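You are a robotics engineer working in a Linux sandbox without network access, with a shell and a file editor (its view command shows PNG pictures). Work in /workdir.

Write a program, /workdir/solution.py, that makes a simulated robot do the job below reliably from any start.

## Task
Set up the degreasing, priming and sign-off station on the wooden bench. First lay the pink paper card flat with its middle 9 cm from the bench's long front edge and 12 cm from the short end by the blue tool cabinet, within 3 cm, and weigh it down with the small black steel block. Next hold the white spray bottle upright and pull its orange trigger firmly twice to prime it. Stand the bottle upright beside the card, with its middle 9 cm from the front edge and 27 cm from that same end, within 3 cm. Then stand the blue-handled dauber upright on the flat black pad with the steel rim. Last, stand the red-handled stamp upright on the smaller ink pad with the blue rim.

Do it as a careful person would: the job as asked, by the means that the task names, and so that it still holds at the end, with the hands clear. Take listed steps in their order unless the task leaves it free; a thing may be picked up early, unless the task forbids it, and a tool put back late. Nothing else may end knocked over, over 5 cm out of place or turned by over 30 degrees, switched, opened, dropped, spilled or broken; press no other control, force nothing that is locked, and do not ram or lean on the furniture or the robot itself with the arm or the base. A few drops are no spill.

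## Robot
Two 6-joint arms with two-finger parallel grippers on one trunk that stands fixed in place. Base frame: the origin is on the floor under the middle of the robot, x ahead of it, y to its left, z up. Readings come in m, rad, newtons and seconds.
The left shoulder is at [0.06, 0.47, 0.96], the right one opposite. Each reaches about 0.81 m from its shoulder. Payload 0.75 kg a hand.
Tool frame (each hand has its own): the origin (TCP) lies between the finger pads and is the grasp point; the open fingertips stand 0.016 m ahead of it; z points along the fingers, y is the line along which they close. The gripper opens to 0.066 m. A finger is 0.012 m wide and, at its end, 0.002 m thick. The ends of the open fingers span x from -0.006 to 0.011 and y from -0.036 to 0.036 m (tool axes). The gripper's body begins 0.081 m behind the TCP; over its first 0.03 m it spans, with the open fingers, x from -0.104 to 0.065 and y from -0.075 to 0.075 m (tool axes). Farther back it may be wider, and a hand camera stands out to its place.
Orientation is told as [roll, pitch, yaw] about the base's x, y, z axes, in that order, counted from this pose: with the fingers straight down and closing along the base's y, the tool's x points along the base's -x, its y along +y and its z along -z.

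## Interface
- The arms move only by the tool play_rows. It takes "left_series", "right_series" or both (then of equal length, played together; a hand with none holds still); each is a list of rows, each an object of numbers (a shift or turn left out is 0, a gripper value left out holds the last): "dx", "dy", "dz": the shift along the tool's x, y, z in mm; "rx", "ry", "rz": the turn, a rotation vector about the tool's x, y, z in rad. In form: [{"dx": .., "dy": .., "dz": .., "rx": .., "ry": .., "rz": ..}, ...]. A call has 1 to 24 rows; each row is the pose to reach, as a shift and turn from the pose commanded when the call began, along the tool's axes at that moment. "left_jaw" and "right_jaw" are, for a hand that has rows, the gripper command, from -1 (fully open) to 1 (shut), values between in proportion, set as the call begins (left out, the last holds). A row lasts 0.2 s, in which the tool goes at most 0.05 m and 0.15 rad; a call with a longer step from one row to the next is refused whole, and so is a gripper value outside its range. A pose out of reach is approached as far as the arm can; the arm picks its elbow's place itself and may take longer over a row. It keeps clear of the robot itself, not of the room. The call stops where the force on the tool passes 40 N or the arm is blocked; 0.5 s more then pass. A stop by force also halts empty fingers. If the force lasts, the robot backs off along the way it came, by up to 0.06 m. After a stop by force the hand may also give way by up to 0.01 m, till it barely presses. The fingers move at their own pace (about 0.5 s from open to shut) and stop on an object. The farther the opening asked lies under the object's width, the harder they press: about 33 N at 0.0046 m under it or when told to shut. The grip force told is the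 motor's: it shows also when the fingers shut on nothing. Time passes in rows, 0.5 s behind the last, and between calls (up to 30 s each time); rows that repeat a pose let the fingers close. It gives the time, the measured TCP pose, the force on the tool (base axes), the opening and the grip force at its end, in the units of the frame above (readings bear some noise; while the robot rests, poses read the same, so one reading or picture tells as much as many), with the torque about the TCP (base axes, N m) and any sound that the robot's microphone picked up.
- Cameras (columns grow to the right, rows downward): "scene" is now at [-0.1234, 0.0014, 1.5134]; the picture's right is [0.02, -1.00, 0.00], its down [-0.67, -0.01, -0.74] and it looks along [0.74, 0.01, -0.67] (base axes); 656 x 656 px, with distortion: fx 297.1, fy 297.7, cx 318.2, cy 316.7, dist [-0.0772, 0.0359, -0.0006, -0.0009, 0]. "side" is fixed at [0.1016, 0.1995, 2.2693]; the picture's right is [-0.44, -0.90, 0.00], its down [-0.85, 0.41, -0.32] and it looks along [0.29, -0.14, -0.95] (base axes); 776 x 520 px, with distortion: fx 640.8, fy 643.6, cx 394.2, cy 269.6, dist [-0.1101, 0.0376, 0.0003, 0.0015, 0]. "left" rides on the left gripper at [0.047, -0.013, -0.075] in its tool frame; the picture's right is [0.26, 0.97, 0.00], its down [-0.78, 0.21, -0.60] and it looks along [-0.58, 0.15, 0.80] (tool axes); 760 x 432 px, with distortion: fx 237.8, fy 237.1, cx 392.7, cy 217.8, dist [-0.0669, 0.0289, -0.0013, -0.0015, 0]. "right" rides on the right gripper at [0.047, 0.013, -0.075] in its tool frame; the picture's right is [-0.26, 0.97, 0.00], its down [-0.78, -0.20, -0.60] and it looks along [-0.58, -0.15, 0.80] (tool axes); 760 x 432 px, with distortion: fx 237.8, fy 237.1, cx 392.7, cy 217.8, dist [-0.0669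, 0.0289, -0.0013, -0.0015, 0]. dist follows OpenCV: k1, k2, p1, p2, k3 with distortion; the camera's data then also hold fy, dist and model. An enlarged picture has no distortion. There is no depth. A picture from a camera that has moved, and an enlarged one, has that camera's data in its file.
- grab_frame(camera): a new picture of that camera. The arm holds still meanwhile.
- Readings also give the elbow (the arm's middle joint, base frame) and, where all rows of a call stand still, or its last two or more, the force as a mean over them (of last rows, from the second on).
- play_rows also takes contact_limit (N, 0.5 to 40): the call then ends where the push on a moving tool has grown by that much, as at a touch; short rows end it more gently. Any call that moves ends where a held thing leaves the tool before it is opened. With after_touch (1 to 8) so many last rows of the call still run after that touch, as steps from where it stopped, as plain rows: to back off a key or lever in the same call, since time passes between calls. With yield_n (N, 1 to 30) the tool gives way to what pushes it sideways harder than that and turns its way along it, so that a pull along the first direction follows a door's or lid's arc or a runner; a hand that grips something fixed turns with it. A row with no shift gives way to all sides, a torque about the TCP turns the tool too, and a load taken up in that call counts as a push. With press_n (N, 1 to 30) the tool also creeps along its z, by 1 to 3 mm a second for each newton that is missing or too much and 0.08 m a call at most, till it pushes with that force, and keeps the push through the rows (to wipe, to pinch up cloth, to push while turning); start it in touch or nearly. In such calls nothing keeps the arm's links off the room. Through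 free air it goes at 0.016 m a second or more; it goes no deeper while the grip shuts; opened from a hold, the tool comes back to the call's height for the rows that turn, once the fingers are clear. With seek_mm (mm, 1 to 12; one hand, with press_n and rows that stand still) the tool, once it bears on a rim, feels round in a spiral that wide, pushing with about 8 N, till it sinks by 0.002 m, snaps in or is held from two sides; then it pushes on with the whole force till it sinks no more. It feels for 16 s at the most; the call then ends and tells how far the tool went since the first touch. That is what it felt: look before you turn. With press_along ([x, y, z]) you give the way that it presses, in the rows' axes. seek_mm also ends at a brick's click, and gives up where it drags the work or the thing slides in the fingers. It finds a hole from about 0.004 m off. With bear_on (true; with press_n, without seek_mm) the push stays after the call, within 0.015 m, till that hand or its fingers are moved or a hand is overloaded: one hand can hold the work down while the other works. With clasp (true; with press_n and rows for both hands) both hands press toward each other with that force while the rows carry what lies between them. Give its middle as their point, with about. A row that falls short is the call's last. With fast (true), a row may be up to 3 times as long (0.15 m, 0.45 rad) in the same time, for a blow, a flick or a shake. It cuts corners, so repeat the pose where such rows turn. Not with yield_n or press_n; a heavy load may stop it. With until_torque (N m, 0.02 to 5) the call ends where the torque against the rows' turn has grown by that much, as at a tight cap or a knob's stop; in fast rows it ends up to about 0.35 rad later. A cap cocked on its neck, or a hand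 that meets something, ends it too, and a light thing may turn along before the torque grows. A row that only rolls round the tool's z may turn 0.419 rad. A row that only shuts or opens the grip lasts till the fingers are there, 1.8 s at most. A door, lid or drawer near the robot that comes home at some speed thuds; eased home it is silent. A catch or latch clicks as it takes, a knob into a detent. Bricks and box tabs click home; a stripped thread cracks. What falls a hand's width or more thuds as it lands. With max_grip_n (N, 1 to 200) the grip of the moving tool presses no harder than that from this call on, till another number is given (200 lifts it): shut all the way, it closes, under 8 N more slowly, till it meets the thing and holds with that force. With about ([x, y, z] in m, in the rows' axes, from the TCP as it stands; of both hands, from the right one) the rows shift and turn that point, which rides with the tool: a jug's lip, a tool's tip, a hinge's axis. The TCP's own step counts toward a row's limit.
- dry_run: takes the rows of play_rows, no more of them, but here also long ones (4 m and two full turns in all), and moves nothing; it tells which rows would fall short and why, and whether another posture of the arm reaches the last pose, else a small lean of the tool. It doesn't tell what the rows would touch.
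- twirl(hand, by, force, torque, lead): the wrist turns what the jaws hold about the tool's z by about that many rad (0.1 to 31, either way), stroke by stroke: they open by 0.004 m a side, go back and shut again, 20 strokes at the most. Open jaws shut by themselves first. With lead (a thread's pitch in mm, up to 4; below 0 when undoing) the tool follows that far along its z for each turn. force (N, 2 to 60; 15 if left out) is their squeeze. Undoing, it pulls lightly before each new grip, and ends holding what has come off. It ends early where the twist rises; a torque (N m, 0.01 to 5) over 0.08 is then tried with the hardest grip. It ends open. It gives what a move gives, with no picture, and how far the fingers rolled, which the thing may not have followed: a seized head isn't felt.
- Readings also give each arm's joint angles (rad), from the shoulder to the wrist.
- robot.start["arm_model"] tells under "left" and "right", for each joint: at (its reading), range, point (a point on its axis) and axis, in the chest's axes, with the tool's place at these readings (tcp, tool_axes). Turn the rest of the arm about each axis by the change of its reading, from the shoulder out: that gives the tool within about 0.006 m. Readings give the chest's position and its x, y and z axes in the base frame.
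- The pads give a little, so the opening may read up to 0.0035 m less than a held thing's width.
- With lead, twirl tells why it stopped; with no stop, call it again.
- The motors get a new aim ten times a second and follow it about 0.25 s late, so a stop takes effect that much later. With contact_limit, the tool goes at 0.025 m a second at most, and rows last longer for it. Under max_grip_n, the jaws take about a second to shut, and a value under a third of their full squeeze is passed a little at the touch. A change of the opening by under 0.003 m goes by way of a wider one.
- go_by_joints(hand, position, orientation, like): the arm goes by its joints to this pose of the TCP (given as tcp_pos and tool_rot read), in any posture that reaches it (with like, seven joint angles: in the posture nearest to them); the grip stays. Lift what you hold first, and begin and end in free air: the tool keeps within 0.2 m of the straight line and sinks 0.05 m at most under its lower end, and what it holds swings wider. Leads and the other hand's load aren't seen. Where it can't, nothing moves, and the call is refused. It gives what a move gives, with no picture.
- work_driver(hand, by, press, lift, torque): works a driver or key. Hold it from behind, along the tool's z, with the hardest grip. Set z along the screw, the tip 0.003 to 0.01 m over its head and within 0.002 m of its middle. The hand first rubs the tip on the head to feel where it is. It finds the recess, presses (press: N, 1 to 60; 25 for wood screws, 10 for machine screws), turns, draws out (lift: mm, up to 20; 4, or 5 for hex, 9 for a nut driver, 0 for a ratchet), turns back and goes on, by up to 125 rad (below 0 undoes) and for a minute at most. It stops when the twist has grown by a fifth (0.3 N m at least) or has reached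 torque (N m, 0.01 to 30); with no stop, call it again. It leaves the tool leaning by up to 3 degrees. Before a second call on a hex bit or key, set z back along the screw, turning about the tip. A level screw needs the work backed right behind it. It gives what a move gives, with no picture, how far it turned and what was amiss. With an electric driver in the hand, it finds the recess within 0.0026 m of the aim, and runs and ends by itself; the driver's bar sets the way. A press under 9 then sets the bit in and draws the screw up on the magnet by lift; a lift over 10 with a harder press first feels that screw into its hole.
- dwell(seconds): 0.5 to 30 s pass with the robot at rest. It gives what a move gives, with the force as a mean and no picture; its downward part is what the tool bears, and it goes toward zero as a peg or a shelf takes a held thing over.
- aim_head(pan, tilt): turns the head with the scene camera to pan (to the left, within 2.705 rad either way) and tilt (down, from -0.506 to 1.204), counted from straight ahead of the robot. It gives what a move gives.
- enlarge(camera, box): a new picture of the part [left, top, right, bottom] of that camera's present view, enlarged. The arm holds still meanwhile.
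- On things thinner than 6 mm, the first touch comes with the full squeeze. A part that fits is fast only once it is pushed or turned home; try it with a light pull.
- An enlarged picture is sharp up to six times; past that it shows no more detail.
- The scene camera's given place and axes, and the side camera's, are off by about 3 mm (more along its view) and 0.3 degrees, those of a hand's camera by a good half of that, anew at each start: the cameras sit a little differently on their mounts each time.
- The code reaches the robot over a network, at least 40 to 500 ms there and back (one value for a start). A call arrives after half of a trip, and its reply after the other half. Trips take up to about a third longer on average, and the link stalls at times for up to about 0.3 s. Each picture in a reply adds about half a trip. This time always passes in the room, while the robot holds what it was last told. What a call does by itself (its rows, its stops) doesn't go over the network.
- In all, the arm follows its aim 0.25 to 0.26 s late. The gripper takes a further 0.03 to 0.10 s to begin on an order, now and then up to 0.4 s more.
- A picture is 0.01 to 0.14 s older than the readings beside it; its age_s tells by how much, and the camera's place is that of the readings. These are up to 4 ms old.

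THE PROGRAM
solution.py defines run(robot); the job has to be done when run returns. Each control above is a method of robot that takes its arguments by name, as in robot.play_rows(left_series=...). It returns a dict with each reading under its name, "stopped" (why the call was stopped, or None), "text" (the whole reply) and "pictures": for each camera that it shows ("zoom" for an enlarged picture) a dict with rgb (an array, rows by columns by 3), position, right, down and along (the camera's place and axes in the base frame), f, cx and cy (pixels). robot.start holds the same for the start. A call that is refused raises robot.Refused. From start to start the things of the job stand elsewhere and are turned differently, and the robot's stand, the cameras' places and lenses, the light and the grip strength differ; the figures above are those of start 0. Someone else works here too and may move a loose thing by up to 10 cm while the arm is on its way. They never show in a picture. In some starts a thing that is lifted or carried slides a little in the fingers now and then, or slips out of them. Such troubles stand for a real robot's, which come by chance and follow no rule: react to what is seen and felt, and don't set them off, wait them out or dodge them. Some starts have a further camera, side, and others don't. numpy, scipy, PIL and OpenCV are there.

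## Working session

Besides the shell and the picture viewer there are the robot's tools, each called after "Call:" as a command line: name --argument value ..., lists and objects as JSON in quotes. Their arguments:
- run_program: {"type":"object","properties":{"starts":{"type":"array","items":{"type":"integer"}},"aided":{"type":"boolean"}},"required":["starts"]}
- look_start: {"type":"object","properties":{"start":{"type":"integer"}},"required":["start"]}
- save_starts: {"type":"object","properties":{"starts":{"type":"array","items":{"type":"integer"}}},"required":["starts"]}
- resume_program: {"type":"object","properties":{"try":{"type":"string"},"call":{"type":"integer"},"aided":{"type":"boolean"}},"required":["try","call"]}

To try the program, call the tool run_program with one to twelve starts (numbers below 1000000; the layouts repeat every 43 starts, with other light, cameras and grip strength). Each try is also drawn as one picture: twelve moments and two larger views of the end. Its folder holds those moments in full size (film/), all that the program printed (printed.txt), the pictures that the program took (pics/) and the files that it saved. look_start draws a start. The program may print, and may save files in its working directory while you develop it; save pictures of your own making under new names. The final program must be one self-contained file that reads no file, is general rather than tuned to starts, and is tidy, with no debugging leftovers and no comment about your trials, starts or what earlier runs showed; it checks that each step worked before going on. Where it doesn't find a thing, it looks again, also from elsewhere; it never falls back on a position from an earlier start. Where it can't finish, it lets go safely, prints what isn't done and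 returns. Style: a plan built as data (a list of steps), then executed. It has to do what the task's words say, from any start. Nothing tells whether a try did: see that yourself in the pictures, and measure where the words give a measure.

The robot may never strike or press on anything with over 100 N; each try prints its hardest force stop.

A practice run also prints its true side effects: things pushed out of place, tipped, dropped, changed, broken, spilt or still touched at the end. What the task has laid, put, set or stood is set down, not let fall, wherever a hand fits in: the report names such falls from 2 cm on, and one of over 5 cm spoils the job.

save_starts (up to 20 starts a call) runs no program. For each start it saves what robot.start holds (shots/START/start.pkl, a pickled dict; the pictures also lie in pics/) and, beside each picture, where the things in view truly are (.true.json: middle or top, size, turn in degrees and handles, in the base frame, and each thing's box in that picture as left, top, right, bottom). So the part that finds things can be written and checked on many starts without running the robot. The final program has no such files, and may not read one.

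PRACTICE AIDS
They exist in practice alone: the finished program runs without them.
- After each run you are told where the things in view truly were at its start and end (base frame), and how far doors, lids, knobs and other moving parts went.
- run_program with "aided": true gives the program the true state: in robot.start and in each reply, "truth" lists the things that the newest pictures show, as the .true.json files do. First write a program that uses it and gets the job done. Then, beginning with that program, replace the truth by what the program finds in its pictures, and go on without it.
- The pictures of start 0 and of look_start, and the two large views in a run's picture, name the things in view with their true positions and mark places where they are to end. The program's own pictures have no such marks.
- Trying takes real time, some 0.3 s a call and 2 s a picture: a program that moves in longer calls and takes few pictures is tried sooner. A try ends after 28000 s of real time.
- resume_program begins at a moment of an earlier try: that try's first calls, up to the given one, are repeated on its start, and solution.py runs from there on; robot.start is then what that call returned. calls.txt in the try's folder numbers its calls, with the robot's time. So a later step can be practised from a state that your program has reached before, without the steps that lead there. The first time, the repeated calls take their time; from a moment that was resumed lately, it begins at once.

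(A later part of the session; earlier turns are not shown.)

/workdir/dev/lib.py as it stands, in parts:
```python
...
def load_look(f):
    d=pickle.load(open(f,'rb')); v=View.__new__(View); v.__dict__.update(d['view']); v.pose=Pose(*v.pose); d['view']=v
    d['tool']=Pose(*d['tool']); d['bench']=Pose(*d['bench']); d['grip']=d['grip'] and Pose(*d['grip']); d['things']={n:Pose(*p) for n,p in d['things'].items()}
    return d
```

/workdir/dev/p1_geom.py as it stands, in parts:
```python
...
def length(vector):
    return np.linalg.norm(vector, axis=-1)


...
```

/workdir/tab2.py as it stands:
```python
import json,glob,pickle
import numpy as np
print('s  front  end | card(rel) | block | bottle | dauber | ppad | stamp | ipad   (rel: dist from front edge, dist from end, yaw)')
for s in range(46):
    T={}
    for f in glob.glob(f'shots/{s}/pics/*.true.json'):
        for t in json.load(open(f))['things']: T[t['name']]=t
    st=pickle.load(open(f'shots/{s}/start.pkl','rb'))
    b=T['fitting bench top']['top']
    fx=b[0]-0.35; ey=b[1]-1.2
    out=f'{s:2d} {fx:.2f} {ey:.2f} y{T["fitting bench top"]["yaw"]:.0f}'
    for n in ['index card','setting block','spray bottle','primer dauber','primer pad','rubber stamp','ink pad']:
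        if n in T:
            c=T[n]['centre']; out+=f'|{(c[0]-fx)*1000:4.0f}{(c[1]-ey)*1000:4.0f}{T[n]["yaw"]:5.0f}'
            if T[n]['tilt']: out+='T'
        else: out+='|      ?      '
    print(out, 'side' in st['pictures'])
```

```bash
cd /workdir; cat dev/p7_steps.py; cat dev/dbg.py; cat dev/ed.py; cat dev/tr2.sh
```

```text
# ---------------------------------------------------------------- the steps

CARD_PLACE = (0.09, 0.12)
BOTTLE_PLACE = (0.09, 0.27)
PLACE_TOLERANCE = 0.026
TRIGGER = np.array([0.044, 0.0, 0.208])
PULL_DEPTH = 0.043
CARD_PRESS = 6.0
# How far a push on the trigger swings the held bottle's foot toward its nozzle.
SWING = 0.008


def is_at(room, thing, place):
    return not room.holder(thing) and length(room.bench.inverse().apply(thing.pose.p)[:2] - place) < PLACE_TOLERANCE


def slide_to(room, card, place):
    """Slides the card over the bench under two fingertips, and looks and corrects until it is there."""
    pad = room.things["ink pad"]
    pad_place = pad.foot(pad.home)

    def choose():
        goals = goals_about(room.bench.apply([*place, 0]), [card.pose.yaw], (0.009, 0.017))
        return choose_move(room, card, [(goal, liking + 25 * min(card.foot(goal).spacing(pad_place), 0.0))
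                                        for goal, liking in goals])

    make_way(room, card, choose)
    move = approach(room, card, choose, clear_by=0.2)
    arm = move.arm
    unloaded = arm.sag
    arm.move(card.pose * move.grip, 0.02, sag=unloaded - arm.bearing(CARD_PRESS))
    for _ in range(4):
        move.grip = card.pose.inverse() * arm.pose
        on_card = (np.abs(move.grip.apply(FINGERTIP)) < card.foot().half - 0.004)[:2].all()
        if length(card.pose.p - move.goal.p) < 0.004 or not on_card:
            break
        goal = upright(move.goal.p, card.pose.yaw)
        paths = (path_along(room, card, move, way) for way in free_ways(room, card, goal, 0.0))
        path = next((path for path in paths if path is not None), None)
        if path is None:
            break
        arm.follow(path, 0.05)
        card.pose = upright([*(arm.pose * move.grip.inverse()).p[:2], card.pose.p[2]], card.pose.yaw)
        if room.look_at(arm, card) != SEEN:
            break
    arm.move(arm.pose.shifted(UP * 0.004), sag=unloaded)
    arm.move(arm.pose.shifted(UP * 0.045))
    if room.look_at(arm, card) != SEEN:
        raise Trouble("the card is not to be seen")


def is_home(room, thing):
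    if thing.home is None:
        return True
    angle = (thing.pose.yaw - thing.home.yaw + thing.symmetry / 2) % thing.symmetry - thing.symmetry / 2
    return not room.holder(thing) and length((thing.pose.p - thing.home.p)[:2]) < 0.046 and abs(angle) < 0.47


def put_back(room, thing):
    """Puts a thing that was set aside back near where it stood, as clear of the card as can be."""
    card, bottle = room.things["card"], room.things["bottle"]
    bottle_place = bottle.foot(upright(room.bench.apply([*BOTTLE_PLACE, 0]), bottle.pose.yaw))
    goals = goals_about(thing.home.p, thing.home.yaw + np.array([-0.36, -0.18, 0, 0.18, 0.36]), (0.02, 0.03, 0.04), 5.0)
    goals = [(goal, liking + 40 * min(thing.foot(goal).spacing(card.foot()), 0.004)
              + 10 * min(thing.foot(goal).spacing(bottle_place), 0.0)) for goal, liking in goals]
    make_way(room, thing, lambda: choose_move(room, thing, goals))
    shift(room, thing, lambda: choose_move(room, thing, goals))


def stands_on(room, thing, base):
    x, y, z = base.pose.inverse().apply(thing.pose.p)
    half_x, half_y, _ = base.foot().half
    return not room.holder(thing) and abs(x) < half_x - 0.022 and abs(y) < half_y - 0.016 and z > base.height - 0.003


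def stand_on(room, thing, base):
    """Stands the thing near the middle of the base: lengthwise on a pad, and clear of the ink pad on the card."""
    def choose():
        middle, yaws = base.pose.apply(UP * base.height), base.pose.yaw + np.radians(ALL_ROUND)
        if base.name == "card":
            pad = room.things["ink pad"]
            goals = [(goal, liking + 30 * min(thing.foot(goal).spacing(pad.foot(pad.home)), 0.02))
                     for goal, liking in goals_about(middle, yaws[::3], (0.008, 0.016))]
        else:
            goals = [(goal, liking - 0.4 * np.sin(goal.yaw - base.pose.yaw) ** 2)
                     for goal, liking in goals_about(middle, yaws, (0.009,), 40.0)]
        return choose_move(room, thing, goals)

    if not room.holder(thing):
        make_way(room, thing, choose, base)
    move = pick_up(room, thing, choose)
    for _ in range(3):
        on_base, planned = base.pose.inverse() * move.goal, base.pose
        carry(move)
        if room.look_at(move.arm, base) != SEEN and room.recheck(room.zoom_on(base), base) == GONE:
            raise Trouble(f"the {base.name} is no longer there")
        if length(base.pose.p - planned.p) < 0.015:
            return set_down(room, move.arm, upright((base.pose * on_base).p, move.goal.yaw))
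        move = choose()


def bottle_goals(room, bottle, place, short_by=0.0):
    """Goals at the place and, liked far less, on the way there, from where the other hand can go on."""
    place = room.bench.apply([*place, 0]) - short_by * bottle.pose.R[:, 0] * [1, 1, 0]
    yaws = bottle.pose.yaw + np.radians(np.arange(-50, 51, 10))
    goals = goals_about(place, yaws, (0.014,))
    for share in np.linspace(0.2, 1.0, 5):
        stop = place + share * (bottle.pose.p - place) * [1, 1, 0]
        goals += [(goal, -0.9 - 3 * length(stop - place)) for goal, _ in goals_about(stop, yaws)]
    return goals


def trigger_touch(bottle_pose):
    """The pose of a shut hand whose fingertips touch the trigger from the front."""
    return bottle_pose * Pose(TRIGGER, tool_turn(np.pi, np.radians(85), True)) * Pose(-FINGERTIP)


def sight_trigger(room, view, bottle):
    """Puts the held bottle's place right, sideways and in height, by its orange parts as seen from the front."""
    orange = Thing("spray head", [part for part in bottle.parts if part[0] == "orange"], bottle.boxes, bottle.mark)
    silhouette = Silhouette(view, orange, bottle.pose, room.bench)
    pose = silhouette.climb(bottle.pose, np.c_[bottle.pose.R.T[1:] * 0.001, np.zeros((2, 3))], (6, 3, 1, 0.5))[1]
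    if silhouette.sighting(pose).fit < GOOD_FIT:
        raise Trouble("the trigger is not to be seen")
    holder = room.holder(bottle)
    bottle.pose, holder.grip = pose, pose.inverse() * holder.pose


def is_primed(room, bottle, pulls, place):
    return room.pulls >= pulls


def prime(room, bottle, pulls, place):
    """One hand holds the bottle up by its neck, over its place; the other presses the trigger home."""
    def choose():
        grips, goals = HOLDS["bottle"].grips(), bottle_goals(room, bottle, place, SWING)
        from_behind = grips[grips.R[:, 0, 2] > 0]
        touches = trigger_touch(stack([goal for goal, _ in goals]).shifted(UP * 0.02))
        holder = room.holder(bottle) or min(room.arms.values(), key=lambda arm: arm.shoulder @ bottle.pose.R[:, 0])
        eases = comfort(room, room.other(holder), touches, OPEN, moved=bottle)
        goals = [(goal, liking + ease) for (goal, liking), ease in zip(goals, eases) if np.isfinite(ease)]
        return choose_move(room, bottle, goals, [holder], from_behind)

    if not room.holder(bottle):
        make_way(room, bottle, choose)
    move = pick_up(room, bottle, choose)
    carry(move)
    hand = room.other(move.arm)

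    def short_of_trigger(distance):
        return trigger_touch(bottle.pose) * Pose(-UP * distance)

    hand.set_gap(OPEN)
    room.look_from(hand, hand.joints_for(short_of_trigger(0.075))[0])
    hand.settle(short_of_trigger(0.04), 0.006)
    sight_trigger(room, room.look(hand) or hand.picture(), bottle)
    hand.set_gap(0.004)
    depth = PULL_DEPTH
    for _ in range(pulls + 3):
        if room.pulls >= pulls:
            break
        for distance in 0.025, 0.012:
            hand.settle(short_of_trigger(distance), 0.003)
            sight_trigger(room, hand.picture(), bottle)
        clicks, sag, ready = room.link.clicks, hand.sag, short_of_trigger(0.025)
        hand.play(hand.line_to(short_of_trigger(-depth).shifted(UP * -0.003)), 0.08)
        hand.move(ready, sag=sag)
        room.pulls += room.link.clicks > clicks
        depth += 0.005 * (room.link.clicks == clicks)
        move.arm.track_load()
    hand.move(short_of_trigger(0.06))
    room.park(hand)


def stand_at(room, bottle, place):
    """Stands the bottle at the place. If the hand that holds it cannot reach that far, the other one takes over."""
    if room.holder(bottle):
        set_down(room, room.holder(bottle))
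    if not is_at(room, bottle, place):
        def choose():
            return choose_move(room, bottle, bottle_goals(room, bottle, place))

        make_way(room, bottle, choose)
        shift(room, bottle, choose)


@dataclass
class Step:
    """`do` and `check` are called with the room, the things that `names` lists, and `details`."""
    words: str
    do: callable
    check: callable
    names: tuple
    details: tuple = ()


PLAN = [
    Step("lay the card at its place", slide_to, is_at, ("card",), (CARD_PLACE,)),
    Step("weigh the card down with the block", stand_on, stands_on, ("block", "card")),
    Step("put the ink pad back, if it was in the way", put_back, is_home, ("ink pad",)),
    Step("hold the bottle upright and pull its trigger twice", prime, is_primed, ("bottle",), (2, BOTTLE_PLACE)),
    Step("stand the bottle beside the card", stand_at, is_at, ("bottle",), (BOTTLE_PLACE,)),
    Step("stand the dauber on the primer pad", stand_on, stands_on, ("dauber", "primer pad")),
    Step("stand the stamp on the ink pad", stand_on, stands_on, ("stamp", "ink pad")),
]


# ---------------------------------------------------------------- carrying out the plan

ATTEMPTS = 5


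def clear_hands(room):
    """Sets down whatever is held, and draws both arms back."""
    for arm in sorted(room.arms.values(), key=lambda arm: bool(arm.held)):
        thing = arm.held
        if thing:
            below = upright([*thing.pose.p[:2], room.support(thing, thing.pose.p)], thing.pose.yaw)
            if elbow_room(room, thing, below) > 0.002:
                set_down(room, arm)
            else:
                set_aside(room, thing)
        if room.clearance(arm, arm.joints, arm.gap)[0] < 0.012:
            arm.move(arm.pose * STAND_OFF)
        room.park(arm)


def is_done(room, step):
    things = [room.things[name] for name in step.names]
    return all(thing.pose is not None for thing in things) and step.check(room, *things, *step.details)


def carry_out(room, step):
    """Tries the step until its check holds; after a setback, clears the hands and looks at everything again."""
    things = [room.things[name] for name in step.names]
    for _ in range(ATTEMPTS):
        try:
            for thing in room.things.values():
                if thing.pose is None:
                    raise Trouble(f"the {thing.name} was not found")
            if not is_done(room, step):
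                step.do(room, *things, *step.details)
            if is_done(room, step):
                room.finished.append(things[0])
                return
        except Trouble as trouble:
            print(f"Setback while trying to {step.words}: {trouble}.")
            room.setbacks += 1
            clear_hands(room)
            room.take_stock()
    raise Trouble(f"{ATTEMPTS} attempts to {step.words} failed")


def run(robot):
    room = Room(robot)
    try:
        room.survey()
        for _ in range(2):
            for step in PLAN:
                carry_out(room, step)
            clear_hands(room)
            room.take_stock()
            if all(is_done(room, step) for step in PLAN):
                break
    except Trouble as trouble:
        print(f"Stopped: {trouble}.")
        try:
            clear_hands(room)
        except Trouble as further:
            print(f"The hands could not be drawn clear: {further}.")
    undone = [step.words for step in PLAN if not is_done(room, step)]
    print("Not done: " + "; ".join(undone) + "." if undone else "All steps are done.")


import pickle, traceback, time as _time, functools
np.set_printoptions(suppress=True, linewidth=200, precision=3, legacy="1.25")
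_NM={'index card':'card','setting block':'block','spray bottle':'bottle','primer dauber':'dauber','rubber stamp':'stamp','ink pad':'ink pad','primer pad':'primer pad'}
_G={'n':0,'truth':{},'room':None,'pic':0}
_F=open('trace.txt','w')
def note(*a): print(f"[{_G['n']}]",*a,file=_F,flush=True)
def mm(v): return (np.array(v)*1000).round(1)
_call=Link.call
def _dcall(self,control,**k):
    _G['n']+=1
    r=_call(self,control,**k); _G['last']=r
    for t in r.get('truth') or []:
        if t['name'] in _NM: _G['truth'][_NM[t['name']]]=t
    if control in('play_rows','dwell'):
        h='left' if 'left_series' in k else 'right'
        extra={a:b for a,b in r.items() if not a.startswith(('left','right','chest','head')) and a not in('text','time','pictures','truth','stopped','stops so far')}
        o={a:(np.round(b,2) if not isinstance(b,bool) else b) for a,b in k.items() if 'series' not in a}
        note(control[:4],h[0],len(k.get(h+'_series',[])),o or '','t',r['time'],'F',r[h+'_force'],'gap',r[h+'_finger_gap'],r[h+'_grasp_force'],r['stopped'] or '',extra or '')
    return r
Link.call=_dcall
_play=Arm.play
def _dplay(self,path,*a,**k):
    r=_play(self,path,*a,**k); e=self.pose_at(np.array(path)[-1]).twist_to(self.pose)
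    note('   at',mm(self.pose.p-[0,0,.9]),'miss',mm(e[:3]),np.degrees(e[3:]).round(1),'dq',mm(self.joints-np.array(path)[-1]).round(0),'lead',mm(self.command-self.joints+self.error[:6]).round(0))
    return r
Arm.play=_dplay
_look=Arm.look
def _dlook(self,*a):
    p=self.pose; t=_time.process_time(); v=_look(self,*a); e=p.twist_to(self.pose); _G['pic']+=1
    note('look',self.side,'FAILED' if v is None else '', 'fix',mm(e[:3]),np.degrees(e[3:]).round(1),'err',mm(self.error).round(0),round(_time.process_time()-t,1))
    if v is not None and _G['room']:
        rm=_G['room']
        pickle.dump(dict(view=v.__dict__|{'pose':(v.pose.p,v.pose.R)},side=self.side,tool=(self.pose.p,self.pose.R),gap=self.gap,held=self.held and self.held.name,grip=self.grip and (self.grip.p,self.grip.R),bench=(rm.bench.p,rm.bench.R),things={n:(t.pose.p,t.pose.R) for n,t in rm.things.items() if t.pose},truth=dict(_G['truth'])),open(f"look{_G['n']:03d}.pkl",'wb'))
    return v
Arm.look=_dlook
_fit=fit_thing
def fit_thing(view,thing,guess,*a,**k):
    s=_fit(view,thing,guess,*a,**k)
    if not k.get('any_turn'):
        t=_G['truth'].get(thing.name)
        note('  fit',thing.name,round(s.fit,2),round(s.in_view,2),'moved',mm(s.pose.p-guess.p)[:2],round(np.degrees(guess.twist_to(s.pose)[5])),*(('true',mm(s.pose.p-t['centre'])[:2]) if t else ()))
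    return s
_init=Room.__init__
def _dinit(self,robot):
    _init(self,robot); _G['room']=self
    for t in robot.start.get('truth') or []:
        if t['name'] in _NM: _G['truth'][_NM[t['name']]]=t
Room.__init__=_dinit
_choose=choose_move
def choose_move(room,thing,*a,**k):
    t=_time.process_time(); _G['quiet']=True
    try: m=_choose(room,thing,*a,**k)
    except Trouble: note('choose',thing.name,'NONE',[n for n,x in room.things.items() if x.pose is None],round(_time.process_time()-t,1)); raise
    finally: _G['quiet']=False
    z=(thing.pose*m.grip).R
    note('choose',thing.name,m.arm.side,'head',round(np.degrees(np.arctan2(z[1,2],z[0,2]))),'tilt',round(np.degrees(np.arccos(min(1,-z[2,2])))),'top',z[2,0]>0,'turn',round(np.degrees(thing.pose.twist_to(m.goal)[5])),'goal',mm(room.bench.inverse().apply(m.goal.p)),'lift',mm((m.arm.pose_at(m.path[-1])*m.grip.inverse()).p[2]-m.goal.p[2]),round(_time.process_time()-t,1))
    return m
_tinit=Trouble.__init__
def _dt(self,*a):
    _tinit(self,*a)
    if not _G.get('quiet'): note('TROUBLE',*a)
Trouble.__init__=_dt

_carry_out=carry_out
def carry_out(room,step):
    note('STEP',step.words); _carry_out(room,step)
    note('DONE',{n:(t.pose and mm(room.bench.inverse().apply(t.pose.p))[:2].round().tolist()) for n,t in room.things.items() if n in step.names})
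_sight=sight_trigger
def sight_trigger(room,view,bottle):
    b=bottle.pose; _sight(room,view,bottle); note('  trigger moved',mm(bottle.pose.p-b.p),'z',mm(bottle.pose.p[2]-.9),[(t.get('tilt'),t.get('now'),t.get('foot_top_z')) for t in _G['last'].get('truth') or [] if 'bottle' in t['name']])
_run=run
def run(robot):
    try: _run(robot)
    except Exception: note(traceback.format_exc()); raise
def sub(f,a,b):
    f='/workdir/dev/'+f; s=open(f).read(); assert s.count(a)==1,(f,s.count(a),a); open(f,'w').write(s.replace(a,b))
def between_marks(f,start,end,new):
    f='/workdir/dev/'+f; s=open(f).read(); assert s.count(start)==1,(f,start); i=s.index(start); j=s.index(end,i+len(start)) if end else len(s)
    open(f,'w').write(s[:i]+new+s[j:])
#!/bin/bash
# compact trace: tr2.sh run from to
bash /workdir/dev/tr.sh "$@" | sed -E 's/ F \[[^]]*\] gap/ g/; s/ t [0-9.]+//; s/ err \[.*//; s/\. / /g; s/\.\]/]/g; s/ dq \[.*lead/ L/' | awk '/ play /{p=$0; next} /\] at /{sub(/^\[[0-9]+\] at/,"",$0); print p $0; p=""; next} {if(p!="")print p; p=""; print}' | cut -c1-170
```

```bash
cd /workdir; cp -r dev dev_bak3; ls runs | tail -20; python3 tab2.py | head -50; cat dev/looks.py; cat dev/t11.py; cat dev/lib.py; cat dev/t2.py
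```

```text
009_start1
010_start7
011_start7
012_start7
013_start41
014_start41
015_start41
016_start41
017_start41
018_start0
019_start2
019_start3
019_start4
019_start9
020_start12
020_start21
020_start34
020_start5
020_start8
020_start9
s  front  end | card(rel) | block | bottle | dauber | ppad | stamp | ipad   (rel: dist from front edge, dist from end, yaw)
 0 0.38 -0.35 y-90|  85 265  180|  71  23   18|  38 405   90|  41 722   98| 133 481  -98| 201 183  151| 217 103  176 True
 1 0.38 -0.40 y-90|  73 280  180|  88  16   99|  40 426   90|  35 684  -39|  45 564  166| 161  68 -132| 261 102   49 True
 2 0.38 -0.25 y-90|  47 156 -180|  50  30 -180|  66 425   90|  40 648  171|  98 556   89| 286  29  128| 250 270  -25 True
 3 0.38 -0.35 y-90|  53 167 -180|  54  21   13|  35 338   90|  48 780  -35|  33 572  -87|  48  85  -10| 260 118  170 True
 4 0.43 -0.35 y-90|  68 267 -180|  50  30 -180| 119 380   90|  47 649  -64| 130 576  -93| 291  37 -128| 118 113  -78 True
 5 0.43 -0.40 y-90|  77 252  180|  50  30  180|  38 469   90| 151 743   39| 110 610  -69| 283  53   36| 120 115   73 True
 6 0.38 -0.30 y-90|  76 295 -180| 115  22  165| 118 401   90| 113 800 -115|  94 584  161| 234  72  -39|  98 135 -140 True
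 7 0.38 -0.35 y-90|  60 211  180|  85  13   -4| 105 352   90| 131 691  -62| 110 515  -59| 238 104  -27| 256 273  -23 True
 8 0.48 -0.45 y-90|  87 270 -180|  50  30 -180|  42 368   90|  64 724   59|  92 602 -117|  85 149  125| 253 216  -83 True
 9 0.38 -0.45 y-90|  54 232  180|  50  30  180|  47 427   90| 107 819  170|  71 587  -49|  29  97   79| 178  42  -74 True
10 0.38 -0.35 y-90|  54 232  180|  72  22    0|  79 349   90| 168 752   69|  52 535  -53| 100 135   24| 234 111    4 True
11 0.43 -0.35 y-90|  63 172  180|  50  30  180|  72 381   90|  82 683  152|  80 571   30|  89  79   -4| 272 175  -67 True
12 0.38 -0.40 y-90|  51 186 -180|  86  19  107|  60 357   90| 121 654  130| 128 512  -80| 218  46  121| 183 162  174 True
13 0.38 -0.45 y-90| 114 278 -180|  77  17 -118|  80 430   90| 106 811  172|  48 671  102|  68 106   90| 283 258  -54 True
14 0.38 -0.35 y-90|  92 207  180|  70  22  -23|  56 338   90| 109 663   18| 111 507  -23|  60  95   70| 273  84 -167 True
15 0.43 -0.40 y-90|  46 227 -180|  31  14  176|  75 341   90| 105 788 -134|  99 676  117| 149 133   56| 259 235   39 True
16 0.38 -0.35 y-90|  50 249  180|  82  28   -8|  30 412   90| 139 672   23|  65 554    4| 226 102  -94| 200 207   95 True
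17 0.33 -0.20 y-90|  64 208 -180|  50  30 -180| 116 370   90|  34 648   77| 118 500 -140| 261  35 -145| 233 240   57 True
18 0.38 -0.45 y-90|  56 123 -180|  20  18  -89| 101 384   90|  88 770  175|  84 504 -168| 165  61   18| 277 138  -48 True
19 0.38 -0.35 y-90|  54 177  180|  39  20 -167|  90 341   90| 177 764 -158|  82 527 -148| 269  86  169| 279 163   12 True
20 0.38 -0.35 y-90|  47 116  180|  52  20   51|  33 287   90|  81 582  133|  56 476 -109| 280  84  -51| 235 273   -3 True
21 0.38 -0.35 y-90|  90 280 -180|  69  27  168|  50 397   90|  45 695  118| 132 670   90| 221 147  109|  78 105 -172 True
22 0.43 -0.40 y-90|  53 254  180|  91  25   -5|  94 360   90|  88 691  177| 116 521   69|  68 145  -48| 267 104  124 True
23 0.33 -0.35 y-90|  59 166 -180|  90  20  143|  83 343   90|  19 694  124|  73 485   78| 165 128   92| 249 232 -142 True
24 0.43 -0.30 y-90|  56 118 -180|  50  30 -180|  69 324   90|  50 745   56|  98 526  -30| 182 184 -176| 246  57 -105 True
25 0.38 -0.45 y-90|  66 201  180|  99  21 -118|  76 355   90|  33 661  145|  39 474   90| 167 127   84| 258 258    6 True
26 0.38 -0.35 y-90|  58 141 -180|  50  30 -180|  88 386   90|  71 738   25|  79 530   -1|  57  78  171| 268 113   38 True
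27 0.38 -0.35 y-90|  80 192  180|  50  30  180|  36 360   90| 149 674   52| 133 467   92|  97 105  106| 234 208  -60 True
28 0.33 -0.35 y-90|  50 247  180|  52  16   91|  63 407   90|  18 649   15|  93 518  180| 117  57 -130| 271 204  103 True
29 0.43 -0.35 y-90|  61 159  180|  80  21 -107|  96 382   90| 150 731   -3|  41 533 -177| 291  81   16| 213 176  -65 True
30 0.33 -0.35 y-90|  55 204  180|  59  14  173|  40 322   90|  42 673  106|  43 502   99| 264  27 -176| 292 170   85 True
31 0.38 -0.45 y-90|  50 207 -180|  39  21 -149|  24 364   90|  62 763 -180| 112 528  -43| 147  70   61| 236 252   54 True
32 0.38 -0.35 y-90|  62 254  180|  53  24  -17|  68 402   90|  26 721  -20|  58 604    7| 100 141  170| 257 181   -8 True
33 0.33 -0.35 y-90|  58 208 -180|  67  17  149| 100 322   90| 159 739  -93| 119 568  -47| 215  62  106| 210 256 -147 True
34 0.38 -0.35 y-90|  49 101  180|  24  24  -87|  31 316   90|  98 747 -159|  56 485 -123| 212  30  140| 286 154   36 True
35 0.38 -0.35 y-90|  68 233 -180|  50  30 -180|  87 340   90|  60 810  -46| 115 496   32| 116 113   29| 214 168  111 True
36 0.33 -0.35 y-90|  63 179  180| 101  19  -75|  59 438   90| 189 710   88|  59 637  -18| 166 154  -82| 266 122  -62 True
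37 0.43 -0.40 y-90|  51 140 -180|  73  18   -6|  87 384   90|  28 694   67| 121 532  144| 197  48  163| 282 205   56 True
38 0.43 -0.35 y-90|  79 262 -180|  50  30 -180|  75 376   90|  57 660  -64|  83 518  114| 136  51  -94| 112 150   17 True
39 0.38 -0.40 y-90|  64 105  180|  75  15   -6|  54 367   90| 125 593  103|  39 592  -97| 154  86   99| 277 102   15 True
40 0.33 -0.30 y-90|  55 180  180|  76  13 -175|  47 351   90| 111 724   50| 100 532  178| 127  75  171| 277 204 -161 True
41 0.33 -0.35 y-90|  70 220 -180|  50  30 -180| 101 319   90|  56 762  -12|  93 567   17| 188  94  115|  91 129 -168 True
42 0.33 -0.35 y-90|  58 238  180|  50  30  180|  84 419   90|  52 751   59| 127 612  -81| 256  28  -33| 235 156   88 True
43 0.38 -0.35 y-90|  85 265  180|  71  23   18|  38 405   90|  41 722   98| 133 481  -98| 201 183  151| 217 103  176 True
44 0.38 -0.40 y-90|  73 280  180|  88  16   99|  40 426   90|  35 684  -39|  45 564  166| 161  68 -132| 261 102   49 True
45 0.38 -0.25 y-90|  47 156 -180|  50  30 -180|  66 425   90|  40 648  171|  98 556   89| 286  29  128| 250 270  -25 True
# usage: looks.py run cols width n n n ...
exec(open('/workdir/dev/lib.py').read())
run=glob.glob(f'/workdir/runs/{sys.argv[1]}*')[0]; cols,w=int(sys.argv[2]),int(sys.argv[3]); ims=[]; T=make_things()
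for n in sys.argv[4:]:
    d=load_look(f'{run}/look{int(n):03d}.pkl'); v=d['view']; im=v.rgb[...,::-1].copy()
    for name,p in d['things'].items():
        if name==d['held']: p=d['tool']*d['grip'].inverse()
        for _,h in T[name].parts:
            P=p.apply(h)
            if ((P-v.pose.p)@v.pose.R[:,2]).min()>0.01: cv2.polylines(im,[cv2.convexHull(v.project(P).astype(np.int32))],True,(0,255,0),1)
    for h in finger_hulls(d['gap']): cv2.polylines(im,[cv2.convexHull(v.project(d['tool'].apply(h)).astype(np.int32))],True,(255,200,0),1)
    cv2.putText(im,n,(5,25),0,0.8,(0,0,255),2); ims.append(cv2.resize(im,(w,w*im.shape[0]//im.shape[1]),interpolation=cv2.INTER_AREA))
while len(ims)%cols: ims.append(ims[0]*0)
cv2.imwrite('/workdir/m.png',np.vstack([np.hstack(ims[i:i+cols]) for i in range(0,len(ims),cols)]))
# crops of held things, with the model's outline
exec(open('/workdir/dev/lib.py').read())
T=make_things(); ims=[]
for f in sorted(glob.glob(f'/workdir/runs/{sys.argv[1]}*/look*.pkl')):
    d=load_look(f)
    if d['held'] not in sys.argv[2:]: continue
    v=d['view']; p=d['tool']*d['grip'].inverse(); c=v.project(d['tool'].p).astype(int); K=2
    x0,y0=c[0]-75,c[1]-65
    im=cv2.resize(v.rgb[y0:y0+170,x0:x0+150,::-1],None,fx=K,fy=K,interpolation=cv2.INTER_CUBIC); im=np.clip(im*1.5,0,255).astype(np.uint8)
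    for _,h in T[d['held']].parts:
        cv2.polylines(im,[cv2.convexHull(((v.project(p.apply(h))-[x0,y0]+0.25)*K).astype(np.int32))],True,(0,255,0),1)
    cv2.putText(im,f[14:-4].replace('start','').replace('look','')+f" t{np.degrees(np.arccos(-d['tool'].R[2,2])):.0f} g{d['gap']*1000:.1f}",(3,15),0,0.5,(0,255,255),1); ims.append(im)
ims=ims[:15]
while len(ims)%5: ims.append(ims[0]*0)
cv2.imwrite('/workdir/m.png',np.vstack([np.hstack(ims[i:i+5]) for i in range(0,len(ims),5)]))
import glob,pickle,json,sys,time
for _f in sorted(glob.glob('/workdir/dev/p[0-9]_*.py')): exec(compile(open(_f).read(),_f,'exec'))
np.set_printoptions(suppress=True,linewidth=200,legacy="1.25")
def read_pose(r,h): return Pose(np.array(r[h+'_tcp_pos']),Rotation.from_euler('xyz',r[h+'_tool_rot']).as_matrix()@FINGERS_DOWN)

def load_pic(path):
    j=json.load(open(path+'.json')); j['rgb']=cv2.imread(path+'.png')[...,::-1].copy(); return View(j)
class _R: pass
def fake_room(s):
    r=_R(); r.start=pickle.load(open(f'/workdir/shots/{s%43}/start.pkl','rb')); return Room(r)
def overlay(v,th,pose,bench,size=220,others=()):
    s=Silhouette(v,th,pose,bench,others,slack=0.015)
    im=np.clip(s.colours[...,::-1]*300,0,255).astype(np.uint8).copy(); L=s.labels(pose)
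    e=(L!=np.roll(L,1,0))|(L!=np.roll(L,1,1)); im[e]=(0,255,0); im[~s.seen]//=2; im=im[::-1,::-1]
    k=size/max(im.shape); im=cv2.resize(im,None,fx=k,fy=k); o=np.zeros((size,size,3),np.uint8); o[:im.shape[0],:im.shape[1]]=im[:size,:size]
    return o
def load_look(f):
    d=pickle.load(open(f,'rb')); v=View.__new__(View); v.__dict__.update(d['view']); v.pose=Pose(*v.pose); d['view']=v
    d['tool']=Pose(*d['tool']); d['bench']=Pose(*d['bench']); d['grip']=d['grip'] and Pose(*d['grip']); d['things']={n:Pose(*p) for n,p in d['things'].items()}
    return d
exec(open('/workdir/dev/lib.py').read())
NM={'index card':'card','setting block':'block','spray bottle':'bottle','primer dauber':'dauber','rubber stamp':'stamp','ink pad':'ink pad','primer pad':'primer pad'}
def overlay(v,th,pose,bench,size=220):
    s=Silhouette(v,th,pose,bench,slack=0.008)
    im=np.clip(s.colours[...,::-1]*300,0,255).astype(np.uint8).copy(); L=s.labels(pose)
    e=(L!=np.roll(L,1,0))|(L!=np.roll(L,1,1)); im[e]=(0,255,0); im[~s.seen]//=2
    k=size/max(im.shape); im=cv2.resize(im,None,fx=k,fy=k); o=np.zeros((size,size,3),np.uint8); o[:im.shape[0],:im.shape[1]]=im[:size,:size]
    return o
class R: pass
if __name__=='__main__':
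  rows=[]
  for s in (1,2,3):
    st,log=pickle.load(open(f'runs/006_start{s}/log.pkl','rb'))
    T={t['name']:t for t in st['truth']}
    Z=[View(r['pictures']['zoom']) for n,k,r,c in log if n=='enlarge']
    for n,k,r,c in log[:3]: T.update({t['name']:t for t in r['truth']})
    T={NM[k]:v for k,v in T.items() if k in NM}
    r=R(); r.start=st; room=Room(r); room.bench=find_bench(Z[0]); row=[]; [z.balance_on(room.bench) for z in Z]
    for n,th in room.things.items():
        t=time.time(); b=room.search(Z[0],th); room.update(th,b)
        print(n,b and (round(b.fit,2),round(b.in_view,2),((b.pose.p-T[n]['centre'])[:2]*1000).round(1)),round(time.time()-t,2))
    for z in Z[1:]: t=time.time(); print(room.review(z),round(time.time()-t,2))
    for n,th in room.things.items():
        z=min(Z[1:],key=lambda z:length(z.project(th.pose.apply(UP*th.height/2))-328))
        b=fit_thing(z,th,th.pose,room.bench,room.loose(th))
        print('  ',n,round(b.fit,2),round(b.in_view,2),((th.pose.p-T[n]['centre'])[:2]*1000).round(1),round((np.degrees(th.pose.yaw)-T[n]['yaw']+90)%180-90,1))
        row.append(overlay(z,th,th.pose,room.bench))
    rows.append(np.hstack(row))
  cv2.imwrite('m.png',np.vstack(rows))
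```

```bash
cd /workdir; cat dev/tr.sh; ls runs/020_start34 | head -20; bash dev/tr2.sh 020_start34 60 90
```

```text
#!/bin/bash
# usage: tr.sh run from to
cut -c1-190 /workdir/runs/$1*/trace.txt | grep -v "^  *File\|^    \|^ *[~^]" | sed 's/  */ /g; s/\[ /[/g; s/ \]/]/g' | awk -F'[][]' -v a=${2:-8} -v b=${3:-9999} '!($2 ~ /^[0-9]+$/) || ($2>=a && $2<=b)'
calls.txt
film
film.png
look011.pkl
look013.pkl
look015.pkl
look017.pkl
look021.pkl
look024.pkl
look027.pkl
look029.pkl
look031.pkl
look036.pkl
look041.pkl
look046.pkl
look048.pkl
look058.pkl
look060.pkl
look069.pkl
look071.pkl
[60] look left fix [0 0 0] [0 0 0]
[60] fit bottle 0.83 0.56 moved [1.3 1.7] 0 true [-4.4 6.4]
[61] play l 3 g 0.055 0.0  [401.3 -3.4 190.3] miss [0.1 -0.2 -0.7] [0.2 0 -0.1] L [3 17 -11 2 0 -6]
[62] look left FAILED fix [0 0 0] [0 0 0]
[63] play l 2 g 0.055 0.1  [406.8 -23.8 190.6] miss [1.1 -0.1 -0.4] [-0 0 -0] L [5 13 -7 10 -2 -8]
[65] play l 6 g 0.0289 24.6  [412.9 -32.3 210.4] miss [-1 -0.3 -4.4] [0.2 -0.3 -0.2] L [3 -13 -27 2 1 12]
[65] choose bottle left head -78 tilt 90 top True turn 3 goal [89.2 278 0] lift 24.0 0.1
[66] play l 4 g 0.0289 24.3  [470.3 -67.7 220.5] miss [-0.4 3.5 5.7] [-0.3 -0.2 0.2] L [0 2 -38 -0 1 14]
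[68] play r 18 g 0.0657 0.1  [480.2 -192.4 238.4] miss [-4.6 12.1 -4.9] [-1.2 1.1 2] L [8 5 -3 6 -10 1]
[69] look right fix [1 -1.8 -0.1] [-0 -0.2 -0.4]
[70] play r 3 g 0.0657 0.1  [480.9 -169.1 238] miss [-0.3 0.7 -2.1] [0.2 0.6 0.1] L [6 -2 8 -1 -11 -9]
[71] look right fix [-0.5 0.3 -0.1] [-0.1 -0.1 -0]
[71] trigger moved [0 -0 -2.5] z 27.2 [(0, None, [0.928, 1.199]), (None, -0.0, None)]
[73] play r 2 g 0.0034 0.0  [479.2 -155.8 238.3] miss [-0.5 -0.9 2.1] [0.1 -0.7 -0.3] L [5 8 -13 -2 -6 0]
[74] trigger moved [0.5 0.1 0.5] z 27.7 [(1, None, [0.928, 1.198]), (None, -0.0, None)]
[75] play r 2 g 0.0033 0.1  [478.5 -140.7 236.4] miss [-0.3 1.3 0.9] [-0.1 0.1 -0] L [2 9 -10 1 -3 2]
[76] trigger moved [-0 0 0.5] z 28.2 [(1, None, [0.927, 1.198]), (None, -0.0, None)]
[77] play r 4 g 0.0036 0.1 {'heard': 'click'} [487.7 -104.8 236.5] miss [14.5 -17.3 8.5] [0.6 -0.2 -2.1] L [43 14 3 -3 -10 -9]
[78] play r 6 g 0.0036 0.0  [479.2 -155.5 237.7] miss [-0.9 -0.6 0.5] [0.1 -0.5 0.2] L [-3 -32 5 -8 1 1]
[79] play r 2 g 0.0036 0.0  [483.6 -154.4 234.5] miss [0.6 -0.6 -0.8] [-0 0.5 -0.1] L [5 9 -11 1 -0 4]
[80] trigger moved [-3.5 -0.4 -6.5] z 19.9 [(6, None, [0.917, 1.199]), (None, -0.0, None)]
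[81] play r 2 g 0.0036 0.1  [478.8 -141.2 226.8] miss [0.7 0.1 -0.8] [-0 0.1 0.1] L [5 5 9 2 -9 -6]
[82] TROUBLE the trigger is not to be seen
[83] play r 6 g 0.0036 0.2  [484.3 -199.9 232.6] miss [-0.9 0.7 0.4] [-0.1 -0.4 -0.1] L [-3 -30 4 -7 4 0]
[84] play r 18 g 0.0036 0.0  [271.1 -543.3 245.1] miss [-0.6 0.2 0.1] [1 -0.1 -0.1] L [17 -14 5 -30 -1 13]
[85] play l 6 g 0.0271 24.2  [472.9 -69.1 197.2] miss [-2.9 -0.9 3.9] [-0.2 -0.6 -0.4] L [0 15 7 -10 0 13]
[87] play l 6 g 0.045 0.0  [456.2 -27.2 192.8] miss [-5 -1.9 0.3] [0.1 -0.1 -0.7] L [-2 -32 2 -1 -1 2]
[88] look left fix [2.7 -0.9 -1.3] [0.1 -0.4 0.4]
[88] fit bottle 0.83 0.55 moved [14.1 -14] -2 true [-1 4.3]
[90] play l 11 g 0.045 0.1  [274.8 546.2 247.9] miss [3.8 4.8 1.1] [-0.3 -0.5 0.2] L [35 -19 3 -39 7 26]
```

```bash
cd /workdir; ls runs/020_start34/pics | tr '\n' ' ' | cut -c1-2500; python3 - <<'E'
import cv2,numpy as np,glob
fs=sorted(glob.glob('/workdir/runs/020_start34/pics/*right.png'))
sel=[f for f in fs if any(k in f for k in ('074','076','080','082'))]
print(sel)
ims=[cv2.imread(f) for f in sel]
cv2.imwrite('/workdir/m.png',np.vstack([np.hstack(ims[:2]),np.hstack(ims[2:4])]))
E
```

```text
000_left.json 000_left.png 000_right.json 000_right.png 000_scene.json 000_scene.png 000_side.json 000_side.png 004_zoom.json 004_zoom.png 005_zoom.json 005_zoom.png 006_zoom.json 006_zoom.png 007_zoom.json 007_zoom.png 008_zoom.json 008_zoom.png 011_right.json 011_right.png 013_right.json 013_right.png 016_right.json 016_right.png 018_right.json 018_right.png 020_right.json 020_right.png 025_right.json 025_right.png 029_right.json 029_right.png 033_right.json 033_right.png 035_right.json 035_right.png 037_right.json 037_right.png 043_right.json 043_right.png 049_right.json 049_right.png 053_left.json 053_left.png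 056_left.json 056_left.png 058_left.json 058_left.png 061_left.json 061_left.png 065_zoom.json 065_zoom.png 066_zoom.json 066_zoom.png 067_zoom.json 067_zoom.png 068_zoom.json 068_zoom.png 071_left.json 071_left.png 073_left.json 073_left.png 075_left.json 075_left.png 084_right.json 084_right.png 087_right.json 087_right.png 090_right.json 090_right.png 092_right.json 092_right.png 097_right.json 097_right.png 099_right.json 099_right.png 107_left.json 107_left.png 111_zoom.json 111_zoom.png 112_zoom.json 112_zoom.png 113_zoom.json 113_zoom.png 114_zoom.json 114_zoom.png 119_left.json 119_left.png 121_left.json 121_left.png 123_left.json 123_left.png 132_right.json 132_right.png 134_right.json 134_right.png 137_right.json 137_right.png 139_right.json 139_right.png 149_left.json 149_left.png 155_left.json 155_left.png 158_left.json 158_left.png 160_left.json 160_left.png 166_left.json 166_left.png 167_zoom.json 167_zoom.png 172_left.json 172_left.png 179_right.json 179_right.png 182_right.json 182_right.png 184_right.json 184_right.png 191_right.json 191_right.png 195_zoom.json 195_zoom.png 196_zoom.json 196_zoom.png 197_zoom.json 197_zoom.png 198_zoom.json 198_zoom.png 203_right.json 203_right.png 205_right.json 205_right.png 207_right.json 207_right.png 212_right.json 212_right.png 213_zoom.json 213_zoom.png 219_right.json 219_right.png 222_zoom.json 222_zoom.png 223_zoom.json 223_zoom.png 224_zoom.json 224_zoom.png 225_zoom.json 225_zoom.png 
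[]Traceback (most recent call last):
  File "<stdin>", line 6, in <module>
    return _nx.concatenate(arrs, 1, dtype=dtype, casting=casting)
           ~~~~~~~~~~~~~~~^^^^^^^^^^^^^^^^^^^^^^^^^^^^^^^^^^^^^^^
ValueError: need at least one array to concatenate
```

```bash
cd /workdir; python3 - <<'E'
import cv2,numpy as np,glob
ims=[cv2.imread(f'/workdir/runs/020_start34/pics/{k}_right.png') for k in ('090','092','097','099')]
cv2.imwrite('/workdir/m.png',np.vstack([np.hstack(ims[:2]),np.hstack(ims[2:4])]))
E
```

```text
(no output)
```

View /workdir/m.png

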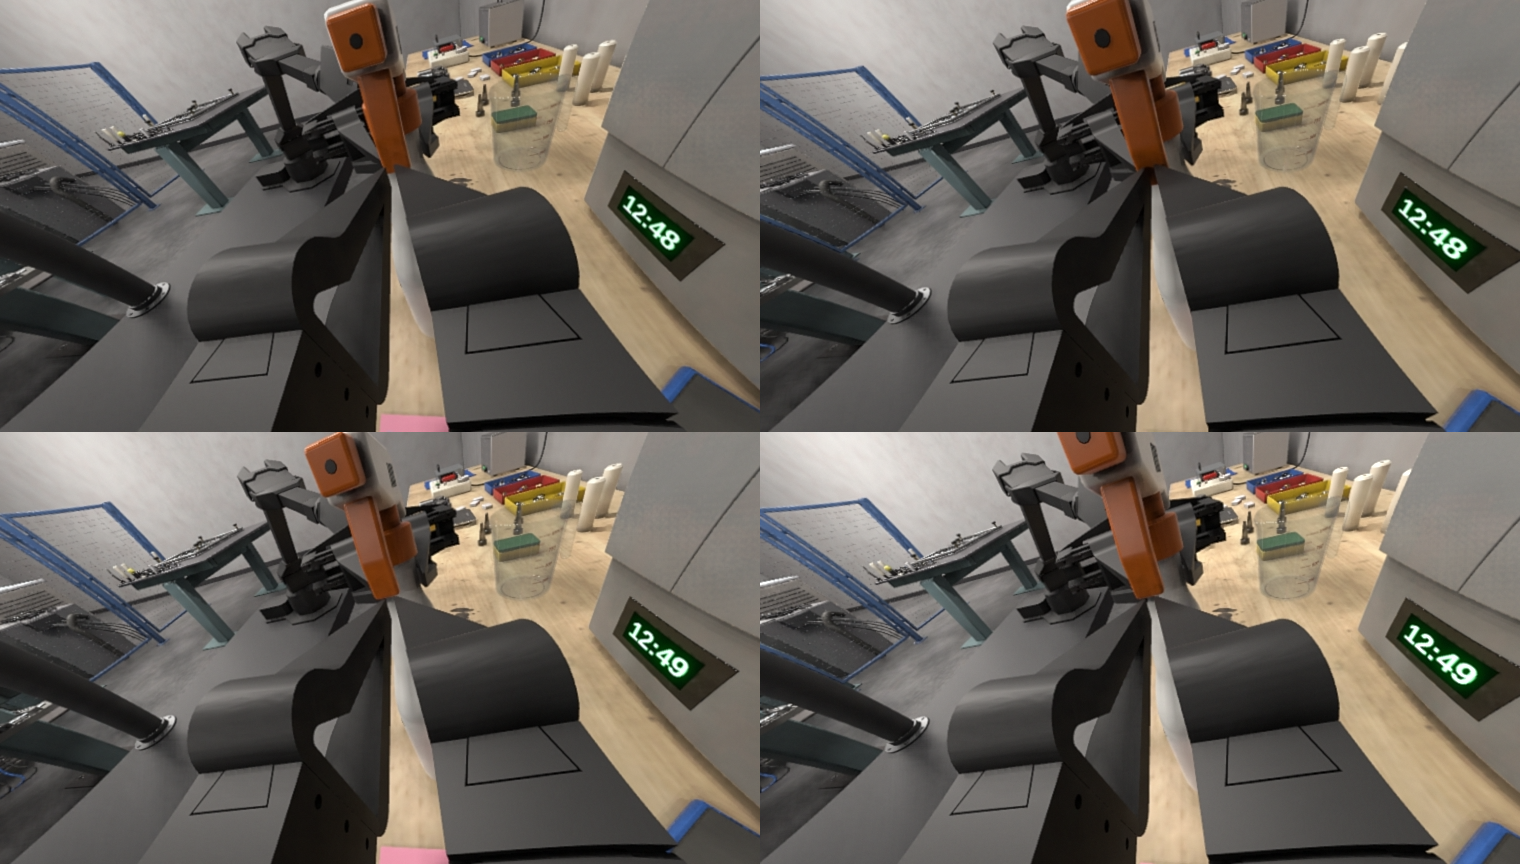

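```bash
cd /workdir; python3 - <<'E'
exec(open('/workdir/dev/lib.py').read())
import os
# jumps in truth between looks
for run in sorted(glob.glob('/workdir/runs/01[89]*')+glob.glob('/workdir/runs/020*')):
    prev={}; 
    for f in sorted(glob.glob(run+'/look*.pkl')):
        d=load_look(f)
        for n,t in d['truth'].items():
            c=np.array(t['centre'])
            if n in prev and length(c[:2]-prev[n][0][:2])>0.02 and n in d['things'] and length(c[:2]-d['things'][n].p[:2])>0.025:
                print(os.path.basename(run),f[-7:-4],n,'jump',((c-prev[n][0])*1000).round(),'held',d['held'],'tcp dist now',round(length(d['tool'].p-prev[n][0])*1000),'before',prev[n][1])
            prev[n]=(c,round(length(d['tool'].p-c)*1000))
d=load_look('/workdir/runs/020_start34/look180.pkl'); print(d['truth']['stamp']); print(d['truth']['bottle'])
E
grep -n "STEP\|TROUBLE\|choose" runs/020_start8/trace.txt | cut -c1-150 | head -40
```

```text
019_start4 040 card jump [  10. -119.    0.] held None tcp dist now 149 before 38
020_start21 035 ink pad jump [22. 37.  0.] held None tcp dist now 66 before 132
020_start21 037 ink pad jump [26. 46.  0.] held None tcp dist now 133 before 86
020_start34 180 ink pad jump [35. 53.  0.] held stamp tcp dist now 81 before 169
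020_start5 162 bottle jump [ -145.  -508. -1010.] held None tcp dist now 121 before 72
020_start8 033 card jump [-14. -80.   0.] held None tcp dist now 76 before 147
{'name': 'rubber stamp', 'centre': [0.67, -0.197, 0.942], 'size': [0.062, 0.03, 0.078], 'yaw': 140.0, 'tilt': 2, 'foot_top_z': [0.902, 0.983]}
{'name': 'spray bottle', 'centre': [0.475, -0.073, 1.035], 'size': [0.111, 0.058, 0.27], 'yaw': 73.0, 'tilt': 0, 'foot_top_z': [0.9, 1.17]}
12:[7] STEP lay the card at its place
13:[7] choose card NONE [] 0.0
14:[7] choose card right head 69 tilt 30 top False turn 0 goal [ 90. 120.   0.] lift -0.0 0.1
15:[7] choose stamp right head -7 tilt 52 top True turn 0 goal [240.  80.   0.] lift 20.0 0.5
38:[21] choose stamp right head -2 tilt 52 top True turn -5 goal [240.  80.   0.] lift 20.0 0.0
51:[28] choose card right head 69 tilt 30 top False turn 0 goal [ 90. 120.   0.] lift -0.0 0.2
61:[33] TROUBLE the right hand does not see the card
78:[38] choose card right head 49 tilt 30 top False turn 0 goal [ 90. 120.   0.] lift -0.0 0.2
79:[38] choose card right head 69 tilt 30 top False turn 0 goal [ 90. 120.   0.] lift -0.0 0.2
84:[40] TROUBLE the right hand does not see the card
101:[45] choose card right head 79 tilt 30 top False turn 0 goal [ 90. 120.   0.] lift 0.0 0.2
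102:[45] choose card right head 59 tilt 30 top False turn 0 goal [ 90. 120.   0.] lift 0.0 0.2
107:[47] TROUBLE the right hand does not see the card
124:[52] choose card right head 69 tilt 30 top False turn 0 goal [ 90. 120.   0.] lift -0.0 0.3
125:[52] choose card right head 79 tilt 30 top False turn 0 goal [ 90. 120.   0.] lift -0.0 0.2
130:[54] TROUBLE the right hand does not see the card
147:[59] choose card right head 79 tilt 30 top False turn 0 goal [ 90. 120.   0.] lift -0.0 0.2
148:[59] choose card right head 79 tilt 30 top False turn 0 goal [ 90. 120.   0.] lift 0.0 0.2
153:[61] TROUBLE the right hand does not see the card
170:[66] TROUBLE 5 attempts to lay the card at its place failed
```

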